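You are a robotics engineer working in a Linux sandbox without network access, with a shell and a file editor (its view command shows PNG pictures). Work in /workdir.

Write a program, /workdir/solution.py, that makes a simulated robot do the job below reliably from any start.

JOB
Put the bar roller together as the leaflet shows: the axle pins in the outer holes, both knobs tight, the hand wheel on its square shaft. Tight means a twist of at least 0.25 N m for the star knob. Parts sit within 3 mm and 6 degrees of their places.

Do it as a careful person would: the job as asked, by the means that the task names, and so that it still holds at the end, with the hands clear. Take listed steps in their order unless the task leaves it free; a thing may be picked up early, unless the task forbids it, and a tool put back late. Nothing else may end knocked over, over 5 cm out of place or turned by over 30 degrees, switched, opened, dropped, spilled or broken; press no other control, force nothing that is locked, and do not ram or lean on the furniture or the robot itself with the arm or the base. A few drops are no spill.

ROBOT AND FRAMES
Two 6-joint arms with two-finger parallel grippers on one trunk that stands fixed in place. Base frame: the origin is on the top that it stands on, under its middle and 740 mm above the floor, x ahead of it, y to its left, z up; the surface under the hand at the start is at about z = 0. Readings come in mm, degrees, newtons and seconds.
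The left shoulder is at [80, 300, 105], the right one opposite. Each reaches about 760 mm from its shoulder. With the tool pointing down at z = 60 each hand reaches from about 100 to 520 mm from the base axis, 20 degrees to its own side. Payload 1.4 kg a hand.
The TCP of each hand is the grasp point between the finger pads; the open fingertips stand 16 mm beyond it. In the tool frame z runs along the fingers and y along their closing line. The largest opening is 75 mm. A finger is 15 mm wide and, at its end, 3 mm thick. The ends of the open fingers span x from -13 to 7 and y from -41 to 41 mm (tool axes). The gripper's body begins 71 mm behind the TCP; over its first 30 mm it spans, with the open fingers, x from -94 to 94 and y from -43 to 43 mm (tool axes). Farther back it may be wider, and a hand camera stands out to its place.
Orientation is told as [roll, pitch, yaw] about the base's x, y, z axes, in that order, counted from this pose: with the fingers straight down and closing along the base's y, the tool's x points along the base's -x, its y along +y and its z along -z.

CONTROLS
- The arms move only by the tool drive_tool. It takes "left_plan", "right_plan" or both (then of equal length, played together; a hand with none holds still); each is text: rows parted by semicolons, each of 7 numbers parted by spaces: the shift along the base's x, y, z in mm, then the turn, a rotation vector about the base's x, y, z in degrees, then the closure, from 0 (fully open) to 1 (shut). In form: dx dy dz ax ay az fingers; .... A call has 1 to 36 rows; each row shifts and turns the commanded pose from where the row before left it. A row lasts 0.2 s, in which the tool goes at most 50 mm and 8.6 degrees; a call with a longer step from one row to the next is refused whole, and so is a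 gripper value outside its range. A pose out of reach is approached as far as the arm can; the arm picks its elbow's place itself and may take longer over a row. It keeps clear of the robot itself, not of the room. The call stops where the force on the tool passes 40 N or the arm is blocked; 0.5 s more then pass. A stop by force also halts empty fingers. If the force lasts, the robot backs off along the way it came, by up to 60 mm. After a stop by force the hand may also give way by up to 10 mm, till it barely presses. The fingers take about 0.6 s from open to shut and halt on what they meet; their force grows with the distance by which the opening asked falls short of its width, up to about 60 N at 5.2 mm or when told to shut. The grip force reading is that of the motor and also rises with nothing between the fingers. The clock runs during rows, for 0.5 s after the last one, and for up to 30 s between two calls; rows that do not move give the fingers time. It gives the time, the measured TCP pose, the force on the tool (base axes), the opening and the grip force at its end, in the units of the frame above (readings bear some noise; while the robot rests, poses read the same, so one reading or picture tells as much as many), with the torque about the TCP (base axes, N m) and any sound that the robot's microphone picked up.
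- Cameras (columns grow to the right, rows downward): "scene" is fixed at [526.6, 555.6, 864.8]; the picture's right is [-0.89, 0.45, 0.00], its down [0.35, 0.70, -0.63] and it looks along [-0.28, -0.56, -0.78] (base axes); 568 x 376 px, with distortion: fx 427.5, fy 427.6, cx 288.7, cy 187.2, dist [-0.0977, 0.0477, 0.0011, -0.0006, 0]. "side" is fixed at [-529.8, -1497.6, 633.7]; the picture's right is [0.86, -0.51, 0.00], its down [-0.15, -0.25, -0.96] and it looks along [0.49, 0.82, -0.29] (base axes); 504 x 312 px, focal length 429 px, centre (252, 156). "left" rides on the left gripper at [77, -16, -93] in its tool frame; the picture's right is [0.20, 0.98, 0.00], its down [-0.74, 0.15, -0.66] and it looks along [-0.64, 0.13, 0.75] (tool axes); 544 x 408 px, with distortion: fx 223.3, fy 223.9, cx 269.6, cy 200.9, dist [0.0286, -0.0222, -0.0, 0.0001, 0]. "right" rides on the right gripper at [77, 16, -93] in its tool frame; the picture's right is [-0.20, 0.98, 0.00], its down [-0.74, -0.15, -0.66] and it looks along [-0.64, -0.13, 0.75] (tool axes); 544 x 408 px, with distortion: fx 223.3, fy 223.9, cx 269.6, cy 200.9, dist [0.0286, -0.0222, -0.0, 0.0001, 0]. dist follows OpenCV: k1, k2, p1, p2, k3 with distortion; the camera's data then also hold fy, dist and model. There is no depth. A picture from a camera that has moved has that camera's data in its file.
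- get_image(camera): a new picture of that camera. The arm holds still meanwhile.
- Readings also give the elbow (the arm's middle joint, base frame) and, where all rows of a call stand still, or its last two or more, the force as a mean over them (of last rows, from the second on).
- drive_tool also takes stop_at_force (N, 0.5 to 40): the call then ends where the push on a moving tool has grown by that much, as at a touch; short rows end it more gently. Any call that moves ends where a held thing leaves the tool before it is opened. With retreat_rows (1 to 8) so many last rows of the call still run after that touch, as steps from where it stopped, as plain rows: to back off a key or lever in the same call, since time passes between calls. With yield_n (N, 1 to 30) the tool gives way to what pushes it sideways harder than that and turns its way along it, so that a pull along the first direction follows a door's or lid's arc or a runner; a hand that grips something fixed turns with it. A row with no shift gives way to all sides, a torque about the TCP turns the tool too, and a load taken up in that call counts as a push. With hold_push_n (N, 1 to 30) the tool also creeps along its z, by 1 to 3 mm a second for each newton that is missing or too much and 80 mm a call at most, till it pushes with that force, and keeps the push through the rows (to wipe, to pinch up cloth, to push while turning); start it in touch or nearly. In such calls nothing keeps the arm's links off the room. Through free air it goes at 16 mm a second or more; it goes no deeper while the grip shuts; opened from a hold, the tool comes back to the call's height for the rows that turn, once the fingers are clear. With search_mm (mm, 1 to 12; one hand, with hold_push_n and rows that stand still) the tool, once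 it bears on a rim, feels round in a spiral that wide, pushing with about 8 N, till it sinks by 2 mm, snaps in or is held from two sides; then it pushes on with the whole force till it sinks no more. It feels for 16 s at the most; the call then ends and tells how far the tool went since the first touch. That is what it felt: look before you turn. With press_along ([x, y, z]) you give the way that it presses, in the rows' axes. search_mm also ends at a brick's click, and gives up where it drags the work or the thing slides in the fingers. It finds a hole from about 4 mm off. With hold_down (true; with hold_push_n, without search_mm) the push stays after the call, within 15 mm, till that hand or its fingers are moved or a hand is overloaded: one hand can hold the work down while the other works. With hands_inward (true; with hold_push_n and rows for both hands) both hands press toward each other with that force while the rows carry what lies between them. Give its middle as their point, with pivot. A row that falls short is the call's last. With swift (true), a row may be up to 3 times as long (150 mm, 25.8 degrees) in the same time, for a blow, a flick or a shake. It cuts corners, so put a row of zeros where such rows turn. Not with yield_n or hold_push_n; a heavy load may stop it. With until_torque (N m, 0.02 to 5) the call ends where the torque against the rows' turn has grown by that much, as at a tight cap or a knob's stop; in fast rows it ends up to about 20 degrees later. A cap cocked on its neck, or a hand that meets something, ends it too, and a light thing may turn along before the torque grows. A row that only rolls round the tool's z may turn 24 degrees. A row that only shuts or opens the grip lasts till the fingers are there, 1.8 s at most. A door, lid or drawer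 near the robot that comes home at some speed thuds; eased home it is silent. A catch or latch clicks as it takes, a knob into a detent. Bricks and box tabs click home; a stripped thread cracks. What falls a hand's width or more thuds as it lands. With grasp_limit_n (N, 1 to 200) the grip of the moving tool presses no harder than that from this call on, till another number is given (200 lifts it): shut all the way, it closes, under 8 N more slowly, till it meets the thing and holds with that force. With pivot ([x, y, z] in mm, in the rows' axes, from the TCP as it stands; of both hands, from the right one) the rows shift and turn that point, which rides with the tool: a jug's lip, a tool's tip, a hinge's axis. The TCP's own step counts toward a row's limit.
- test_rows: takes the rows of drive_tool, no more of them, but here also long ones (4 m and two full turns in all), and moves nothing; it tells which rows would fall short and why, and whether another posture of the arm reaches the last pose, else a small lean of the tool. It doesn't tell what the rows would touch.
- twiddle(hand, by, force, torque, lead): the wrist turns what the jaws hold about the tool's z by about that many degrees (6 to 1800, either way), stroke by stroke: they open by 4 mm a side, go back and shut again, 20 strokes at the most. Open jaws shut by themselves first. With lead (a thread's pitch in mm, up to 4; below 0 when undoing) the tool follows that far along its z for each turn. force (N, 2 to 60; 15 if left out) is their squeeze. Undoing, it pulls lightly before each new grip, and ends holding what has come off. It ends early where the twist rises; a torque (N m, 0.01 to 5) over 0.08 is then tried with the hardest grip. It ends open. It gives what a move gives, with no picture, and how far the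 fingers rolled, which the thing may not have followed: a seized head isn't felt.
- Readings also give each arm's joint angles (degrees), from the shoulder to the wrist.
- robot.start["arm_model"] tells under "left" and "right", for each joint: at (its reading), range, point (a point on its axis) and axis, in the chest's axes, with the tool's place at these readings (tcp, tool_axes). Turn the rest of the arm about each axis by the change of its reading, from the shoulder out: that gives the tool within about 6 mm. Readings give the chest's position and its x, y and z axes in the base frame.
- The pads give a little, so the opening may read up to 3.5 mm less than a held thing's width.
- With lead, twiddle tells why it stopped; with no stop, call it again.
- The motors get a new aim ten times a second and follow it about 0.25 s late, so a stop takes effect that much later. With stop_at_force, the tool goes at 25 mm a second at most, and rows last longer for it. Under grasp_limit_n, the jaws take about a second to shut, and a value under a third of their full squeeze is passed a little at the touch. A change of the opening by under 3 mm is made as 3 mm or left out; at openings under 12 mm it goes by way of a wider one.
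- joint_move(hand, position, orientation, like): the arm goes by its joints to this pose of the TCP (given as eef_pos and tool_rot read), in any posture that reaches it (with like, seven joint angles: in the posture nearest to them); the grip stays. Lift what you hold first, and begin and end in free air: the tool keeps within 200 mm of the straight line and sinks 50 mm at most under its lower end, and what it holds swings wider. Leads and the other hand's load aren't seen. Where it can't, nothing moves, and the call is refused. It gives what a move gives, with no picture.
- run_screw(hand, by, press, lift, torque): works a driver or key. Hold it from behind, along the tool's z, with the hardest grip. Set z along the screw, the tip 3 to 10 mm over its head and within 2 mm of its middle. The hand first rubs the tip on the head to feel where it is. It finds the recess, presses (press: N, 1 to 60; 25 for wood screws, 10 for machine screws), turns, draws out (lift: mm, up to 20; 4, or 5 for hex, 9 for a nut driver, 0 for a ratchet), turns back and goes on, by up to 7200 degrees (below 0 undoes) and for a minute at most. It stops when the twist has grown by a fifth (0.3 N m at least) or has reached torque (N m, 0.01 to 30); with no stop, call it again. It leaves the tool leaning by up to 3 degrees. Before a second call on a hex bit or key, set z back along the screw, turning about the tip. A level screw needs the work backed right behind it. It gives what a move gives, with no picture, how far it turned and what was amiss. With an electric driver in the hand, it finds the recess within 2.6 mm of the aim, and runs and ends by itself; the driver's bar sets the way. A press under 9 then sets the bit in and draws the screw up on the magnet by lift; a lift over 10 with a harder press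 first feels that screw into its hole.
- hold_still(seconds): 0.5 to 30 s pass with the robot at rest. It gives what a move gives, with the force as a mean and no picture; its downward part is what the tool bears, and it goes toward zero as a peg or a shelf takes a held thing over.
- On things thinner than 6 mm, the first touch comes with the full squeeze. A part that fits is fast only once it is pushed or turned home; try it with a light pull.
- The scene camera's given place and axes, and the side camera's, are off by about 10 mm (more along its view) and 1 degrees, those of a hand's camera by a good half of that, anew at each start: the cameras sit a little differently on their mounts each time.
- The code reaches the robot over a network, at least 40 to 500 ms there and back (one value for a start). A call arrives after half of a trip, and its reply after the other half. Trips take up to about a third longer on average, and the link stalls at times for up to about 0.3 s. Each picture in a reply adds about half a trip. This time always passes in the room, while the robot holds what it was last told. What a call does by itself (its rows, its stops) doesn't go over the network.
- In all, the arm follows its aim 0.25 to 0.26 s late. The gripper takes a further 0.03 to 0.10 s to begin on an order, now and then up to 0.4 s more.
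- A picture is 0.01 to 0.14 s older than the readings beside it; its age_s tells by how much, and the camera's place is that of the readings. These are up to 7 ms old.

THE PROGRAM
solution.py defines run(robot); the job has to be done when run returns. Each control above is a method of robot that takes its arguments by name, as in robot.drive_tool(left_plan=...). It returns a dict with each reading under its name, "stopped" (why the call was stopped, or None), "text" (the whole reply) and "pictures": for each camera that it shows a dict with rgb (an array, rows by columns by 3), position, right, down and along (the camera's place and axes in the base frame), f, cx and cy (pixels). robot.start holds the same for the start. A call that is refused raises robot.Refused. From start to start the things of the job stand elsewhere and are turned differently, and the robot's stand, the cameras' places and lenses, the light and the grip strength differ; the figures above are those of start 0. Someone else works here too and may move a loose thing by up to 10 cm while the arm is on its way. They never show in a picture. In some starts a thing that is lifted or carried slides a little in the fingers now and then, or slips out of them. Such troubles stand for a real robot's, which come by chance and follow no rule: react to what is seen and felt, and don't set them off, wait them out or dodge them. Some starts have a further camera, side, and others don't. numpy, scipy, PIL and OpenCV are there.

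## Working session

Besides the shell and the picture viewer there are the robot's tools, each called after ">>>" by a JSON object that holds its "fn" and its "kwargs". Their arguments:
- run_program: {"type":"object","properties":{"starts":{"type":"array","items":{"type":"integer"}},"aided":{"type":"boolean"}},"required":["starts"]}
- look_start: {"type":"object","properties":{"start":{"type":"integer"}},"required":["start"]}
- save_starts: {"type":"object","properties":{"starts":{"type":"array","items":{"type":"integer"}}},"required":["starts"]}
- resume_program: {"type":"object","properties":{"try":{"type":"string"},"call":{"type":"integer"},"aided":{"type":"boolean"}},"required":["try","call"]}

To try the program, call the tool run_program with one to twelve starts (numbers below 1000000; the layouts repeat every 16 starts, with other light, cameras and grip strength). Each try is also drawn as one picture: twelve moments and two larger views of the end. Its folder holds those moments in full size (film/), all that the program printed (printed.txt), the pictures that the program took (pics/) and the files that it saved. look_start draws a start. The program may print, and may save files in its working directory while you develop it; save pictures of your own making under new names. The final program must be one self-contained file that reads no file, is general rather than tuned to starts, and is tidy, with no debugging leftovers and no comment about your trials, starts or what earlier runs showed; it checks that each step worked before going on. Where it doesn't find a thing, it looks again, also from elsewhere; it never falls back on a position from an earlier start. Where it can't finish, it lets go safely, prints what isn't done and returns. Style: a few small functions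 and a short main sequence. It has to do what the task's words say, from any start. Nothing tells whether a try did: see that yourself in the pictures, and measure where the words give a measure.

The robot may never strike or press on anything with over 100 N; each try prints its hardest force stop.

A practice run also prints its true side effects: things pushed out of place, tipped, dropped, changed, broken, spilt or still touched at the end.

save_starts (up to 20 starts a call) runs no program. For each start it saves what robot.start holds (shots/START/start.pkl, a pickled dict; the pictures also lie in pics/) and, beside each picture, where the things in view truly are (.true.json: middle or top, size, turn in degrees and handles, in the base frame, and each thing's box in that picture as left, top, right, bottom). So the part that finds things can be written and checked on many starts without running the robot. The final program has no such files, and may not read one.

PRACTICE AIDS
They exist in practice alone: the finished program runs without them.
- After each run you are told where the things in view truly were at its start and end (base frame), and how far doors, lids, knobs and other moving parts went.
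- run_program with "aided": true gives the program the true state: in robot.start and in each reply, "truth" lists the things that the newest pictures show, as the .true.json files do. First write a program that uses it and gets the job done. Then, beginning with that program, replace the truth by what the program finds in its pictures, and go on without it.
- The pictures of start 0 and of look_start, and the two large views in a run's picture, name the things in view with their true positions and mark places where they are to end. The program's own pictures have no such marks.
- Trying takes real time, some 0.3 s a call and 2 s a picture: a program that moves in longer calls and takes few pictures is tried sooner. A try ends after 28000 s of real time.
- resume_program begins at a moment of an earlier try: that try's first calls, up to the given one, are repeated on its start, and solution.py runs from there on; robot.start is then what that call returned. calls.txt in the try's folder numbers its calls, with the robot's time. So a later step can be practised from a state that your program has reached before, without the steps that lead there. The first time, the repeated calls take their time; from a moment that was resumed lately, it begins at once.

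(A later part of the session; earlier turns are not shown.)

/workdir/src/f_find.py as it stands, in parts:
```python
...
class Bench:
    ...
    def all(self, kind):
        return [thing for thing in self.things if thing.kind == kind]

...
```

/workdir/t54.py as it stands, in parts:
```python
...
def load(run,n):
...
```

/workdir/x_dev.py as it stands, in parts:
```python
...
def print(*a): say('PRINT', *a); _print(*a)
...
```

```bash
cd /workdir && cat > t68.py <<'E'
import os,sys,re,cv2,json,numpy as np
t=sys.argv[1]
fs=sorted((f for f in os.listdir(f'runs/{t}/pics') if f.endswith('.png')),key=lambda f:int(f.split('_')[0]))
ns=[(int(f.split('_')[0]),f.split('_')[1][0]) for f in fs]
hit=[i for i in range(len(ns)-17) if all(h=='l' for _,h in ns[i:i+9]) and all(h=='r' for _,h in ns[i+9:i+18]) and ns[i+17][0]-ns[i][0]<=46]
print([ns[i][0] for i in hit])
i=hit[-1]
for f in fs[i-int(sys.argv[2]):i]+fs[i+18:i+18+int(sys.argv[3])]:
    j=json.load(open(f'runs/{t}/pics/{f[:-4]}.json')); print(f[:-4],np.round(j['position'],1),np.round(j['along'],2))
E
python3 t68.py 045_start127 80 24
```

```text
[4, 582]
325_right [  83.8 -210.8  147. ] [ 0.73  0.29 -0.62]
327_right [  84.2 -211.2  204.6] [ 0.72  0.28 -0.64]
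330_right [ 274.1 -191.1  217. ] [ 0.77  0.07 -0.64]
337_right [ 276.6 -190.3  183.7] [ 0.77  0.08 -0.63]
339_right [ 276.5 -190.4  177.4] [ 0.78  0.08 -0.63]
342_right [ 277.2 -189.8  174.2] [ 0.78  0.08 -0.62]
344_right [ 277.  -189.2  173.8] [ 0.78  0.08 -0.62]
347_right [ 275.9 -191.2  178.4] [ 0.77  0.08 -0.63]
350_right [ 276.  -188.6  171.8] [ 0.78  0.07 -0.63]
352_right [ 276.4 -189.3  165. ] [ 0.77  0.08 -0.63]
354_right [ 276.1 -190.   159.9] [ 0.78  0.08 -0.63]
357_right [ 276.2 -190.2  159.6] [ 0.78  0.08 -0.63]
359_right [ 276.6 -191.3  219.2] [ 0.77  0.08 -0.63]
367_right [ 235.  -389.2  141.4] [-0.18 -0.77 -0.61]
368_right [ 234.9 -389.2  141.4] [-0.18 -0.77 -0.61]
371_right [ 234.6 -390.5  102.3] [-0.19 -0.77 -0.6 ]
374_right [ 235.8 -390.2  103.5] [-0.19 -0.77 -0.6 ]
376_right [ 235.1 -387.4  134.2] [-0.2  -0.76 -0.61]
378_right [ 237.5 -169.3  233.3] [ 0.76 -0.14 -0.63]
385_right [ 240.8 -166.2  228.8] [ 0.77 -0.12 -0.62]
389_right [ 238.6 -166.1  222.4] [ 0.78 -0.12 -0.62]
394_right [ 239.7 -166.3  217.2] [ 0.78 -0.12 -0.61]
396_right [ 233.2 -166.1  205.1] [ 0.82 -0.12 -0.57]
398_right [ 233.1 -166.   199.4] [ 0.82 -0.12 -0.57]
400_right [ 233.3 -165.8  196.5] [ 0.82 -0.12 -0.56]
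403_right [ 233.3 -165.8  196.3] [ 0.82 -0.12 -0.56]
405_right [ 233.8 -166.   200.1] [ 0.82 -0.12 -0.56]
409_right [ 233.  -166.3  195.9] [ 0.82 -0.13 -0.56]
411_right [ 232.9 -165.6  195.3] [ 0.82 -0.12 -0.56]
413_right [ 234.6 -165.   198.5] [ 0.81 -0.13 -0.57]
416_right [ 232.8 -166.1  195.8] [ 0.82 -0.12 -0.56]
418_right [ 232.9 -166.2  195. ] [ 0.82 -0.12 -0.56]
420_right [ 234.1 -164.6  198.7] [ 0.81 -0.13 -0.57]
427_right [ 234.7 -164.7  195.7] [ 0.82 -0.12 -0.56]
429_right [ 235.  -165.   195.2] [ 0.82 -0.12 -0.56]
431_right [ 233.8 -166.8  200. ] [ 0.82 -0.13 -0.57]
433_right [ 234.1 -166.   196.7] [ 0.81 -0.12 -0.57]
435_right [ 233.6 -165.6  196.2] [ 0.81 -0.12 -0.57]
437_right [ 237.7 -165.7  200.9] [ 0.8  -0.13 -0.58]
441_right [ 236.3 -167.   197.9] [ 0.81 -0.12 -0.58]
444_right [ 236.2 -166.8  197.7] [ 0.81 -0.12 -0.58]
446_right [ 235.8 -165.2  201.5] [ 0.81 -0.12 -0.58]
452_right [ 234.6 -164.4  197.9] [ 0.81 -0.12 -0.57]
454_right [ 234.1 -164.4  197. ] [ 0.81 -0.12 -0.57]
456_right [ 235.2 -165.6  199.7] [ 0.8  -0.12 -0.58]
461_right [ 234.2 -167.6  197.7] [ 0.81 -0.12 -0.57]
463_right [ 234.4 -167.9  196.9] [ 0.81 -0.12 -0.57]
466_right [ 237.8 -165.8  200.4] [ 0.81 -0.12 -0.58]
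470_right [ 236.9 -164.9  197.3] [ 0.81 -0.12 -0.57]
472_right [ 237.  -164.9  196.8] [ 0.81 -0.12 -0.57]
474_right [ 234.  -164.6  200.2] [ 0.81 -0.12 -0.58]
478_right [ 234.1 -164.8  198. ] [ 0.81 -0.12 -0.58]
480_right [ 234.  -164.4  197.2] [ 0.81 -0.13 -0.57]
482_right [ 235.7 -167.4  201.9] [ 0.8  -0.13 -0.58]
487_right [ 237.3 -168.1  196.9] [ 0.81 -0.12 -0.57]
490_right [ 236.9 -168.1  196.4] [ 0.81 -0.12 -0.57]
492_right [ 237.9 -164.3  200.2] [ 0.8  -0.12 -0.59]
499_right [ 235.8 -164.1  198.4] [ 0.81 -0.12 -0.58]
501_right [ 235.8 -163.5  198. ] [ 0.81 -0.12 -0.58]
503_right [ 234.6 -166.1  200.8] [ 0.8  -0.12 -0.58]
512_right [ 233.9 -166.5  197.9] [ 0.81 -0.12 -0.58]
514_right [ 233.9 -166.9  197.4] [ 0.81 -0.12 -0.58]
517_right [ 236.9 -166.5  202.3] [ 0.8  -0.13 -0.59]
525_right [ 238.9 -166.8  199.2] [ 0.8  -0.13 -0.58]
527_right [ 238.1 -166.7  198.3] [ 0.8  -0.12 -0.58]
529_right [ 234.8 -165.1  202.1] [ 0.8  -0.13 -0.59]
534_right [ 234.9 -163.   198.7] [ 0.8  -0.13 -0.58]
536_right [ 234.6 -163.   198.5] [ 0.8  -0.13 -0.58]
538_right [ 234.9 -167.6  202. ] [ 0.8  -0.12 -0.59]
542_right [ 236.7 -168.3  198.7] [ 0.8  -0.13 -0.58]
545_right [ 236.2 -168.9  197.9] [ 0.8  -0.12 -0.58]
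547_right [ 238.9 -165.7  202.2] [ 0.8  -0.13 -0.59]
550_right [ 238.8 -164.4  199.3] [ 0.8  -0.12 -0.59]
552_right [ 238.3 -164.3  198.3] [ 0.8  -0.12 -0.58]
557_right [ 380.9 -283.7  143.4] [-0.09 -0.81 -0.57]
563_right [ 382.  -286.   112.1] [-0.11 -0.81 -0.57]
568_right [ 381.7 -285.9  104.8] [-0.11 -0.81 -0.57]
570_right [ 382.2 -286.7  102.8] [-0.11 -0.81 -0.57]
574_right [ 381.7 -286.   102.9] [-0.11 -0.81 -0.57]
576_right [ 381.6 -286.2  137.7] [-0.11 -0.81 -0.57]
624_right [ 377.9 -285.2  138.9] [-0.11 -0.78 -0.61]
627_right [ 382.6 -288.8  137. ] [-0.11 -0.79 -0.6 ]
630_right [ 382.2 -289.   101.5] [-0.12 -0.79 -0.6 ]
632_right [ 383.  -288.5  101.2] [-0.12 -0.79 -0.6 ]
635_right [ 381.2 -288.5  128.7] [-0.13 -0.79 -0.6 ]
637_right [ 235.  -168.7  232.6] [ 0.76 -0.15 -0.63]
643_right [ 238.8 -165.5  227.6] [ 0.78 -0.13 -0.62]
646_right [ 239.2 -165.   221.2] [ 0.78 -0.13 -0.61]
648_right [ 239.1 -165.4  214.7] [ 0.78 -0.13 -0.61]
650_right [ 238.6 -165.3  208.2] [ 0.78 -0.13 -0.61]
652_right [ 239.2 -165.   200.4] [ 0.78 -0.13 -0.62]
654_right [ 239.1 -165.2  192.9] [ 0.78 -0.13 -0.62]
656_right [ 239.  -165.   186.9] [ 0.78 -0.13 -0.62]
658_right [ 239.4 -165.4  180.9] [ 0.78 -0.13 -0.61]
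660_right [ 239.2 -164.9  173.1] [ 0.78 -0.13 -0.62]
662_right [ 239.4 -165.2  167.7] [ 0.78 -0.13 -0.61]
665_right [ 238.9 -165.1  163.5] [ 0.78 -0.13 -0.61]
668_right [ 238.6 -164.5  163.6] [ 0.78 -0.13 -0.61]
670_right [ 239.9 -165.1  232. ] [ 0.78 -0.13 -0.61]
677_right [ 204.8 -252.8  134.7] [ 0.14 -0.78 -0.61]
679_right [ 204.4 -252.4  129.7] [ 0.12 -0.79 -0.61]
683_right [ 205.4 -252.5   96.5] [ 0.12 -0.79 -0.61]
685_right [ 205.5 -252.3   96.3] [ 0.12 -0.79 -0.61]
687_right [ 206.  -252.7  130.3] [ 0.12 -0.79 -0.6 ]
```

```bash
cd /workdir && python3 - <<'E'
import cv2,numpy as np
ims=[]
for n in (385,394,396,403,552,652):
    im=cv2.imread(f'runs/045_start127/pics/{n}_right.png'); im=cv2.resize(im,None,fx=1.25,fy=1.25,interpolation=cv2.INTER_CUBIC); cv2.putText(im,str(n),(4,16),0,.55,(0,255,0),1); ims.append(im)
cv2.imwrite('v/m.png',np.vstack([np.hstack(ims[:3]),np.hstack(ims[3:])]))
E
```

```text
(no output)
```

View /workdir/v/m.png

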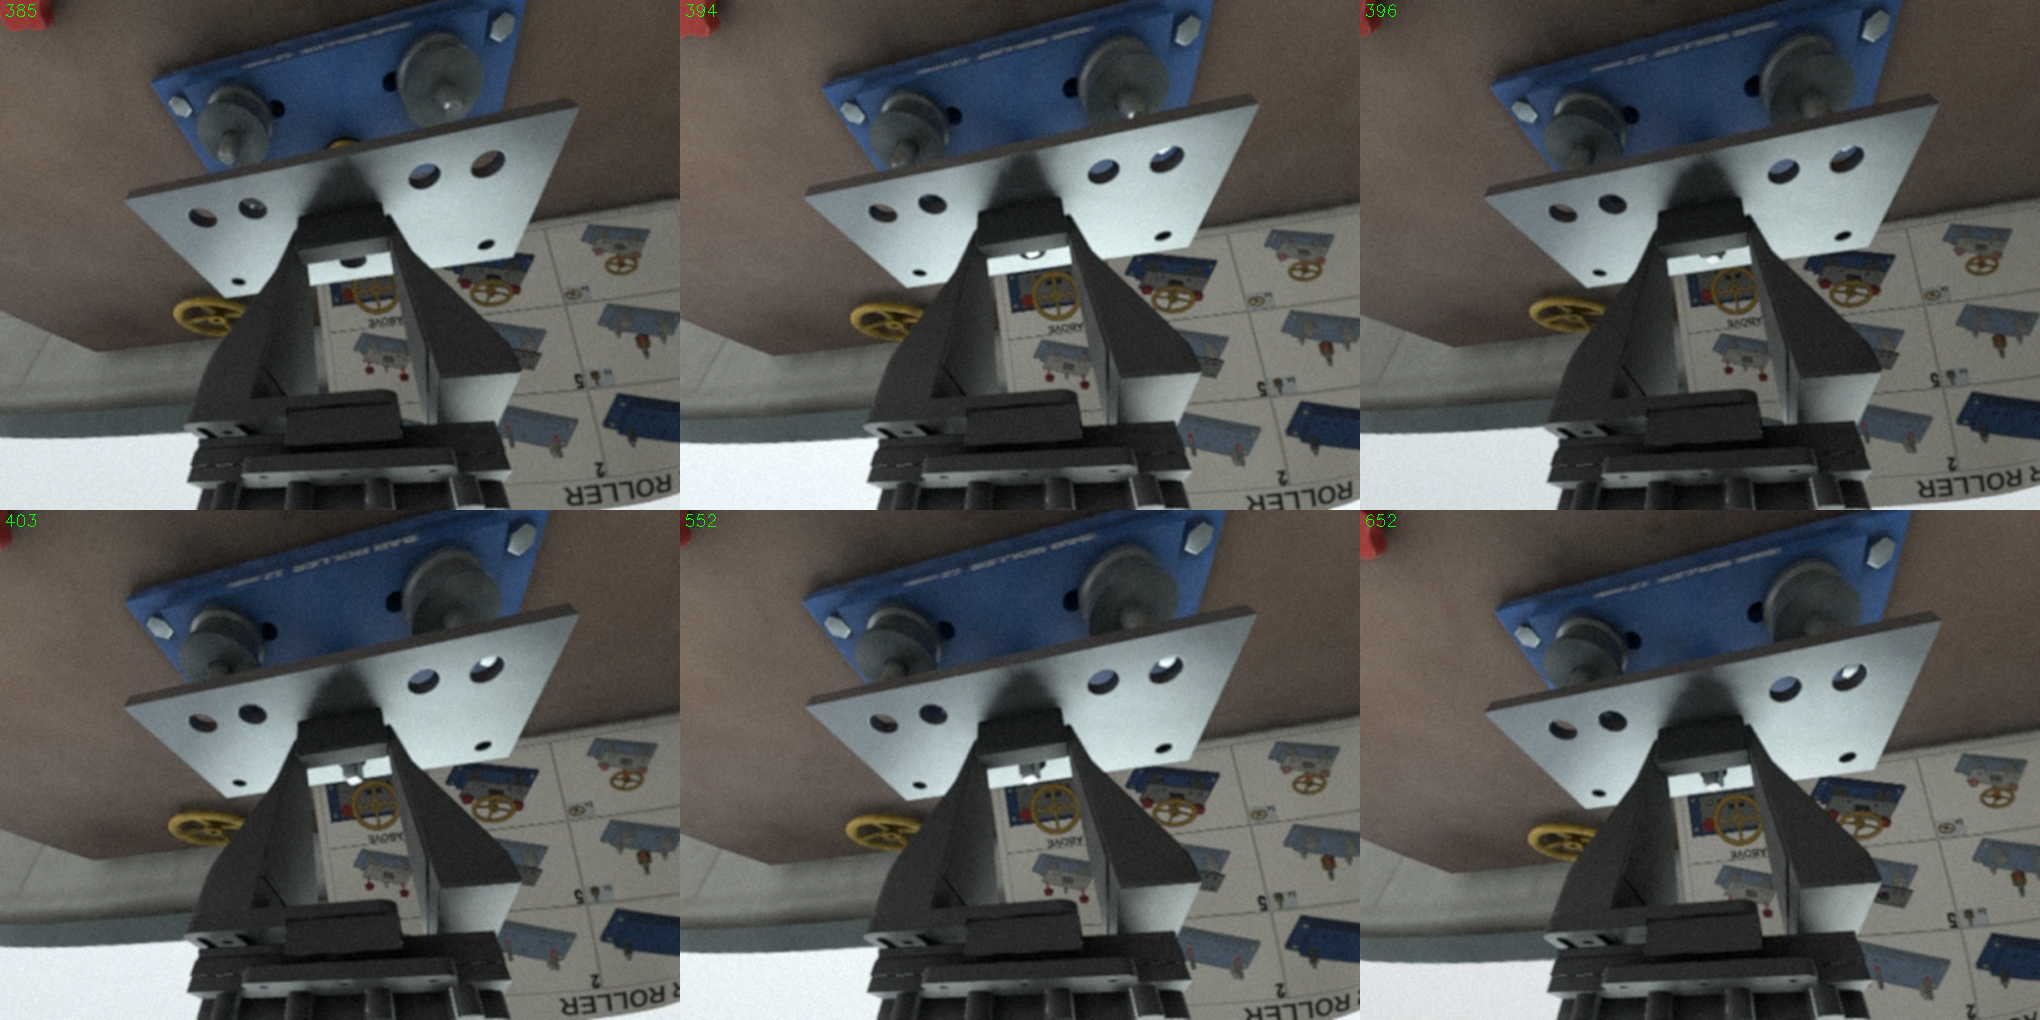

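```bash
cd /workdir && cmp solution.py runs/045_start127/solution.py && cmp solution.py runs/044_start112/solution.py && echo identical && wc -l solution.py && grep -c -E 'truth|pickle|open\(' solution.py; cat runs/04[45]_start1*/printed.txt | sort | uniq -c
```

```text
identical
1593 solution.py
0
     16 The bar roller is put together.
      1 the cover does not go in
      1 the cover slipped out of the fingers
      3 the idle roller is not where it should be
      1 the knob is not where it should be
      1 the wheel slipped out of the fingers
```

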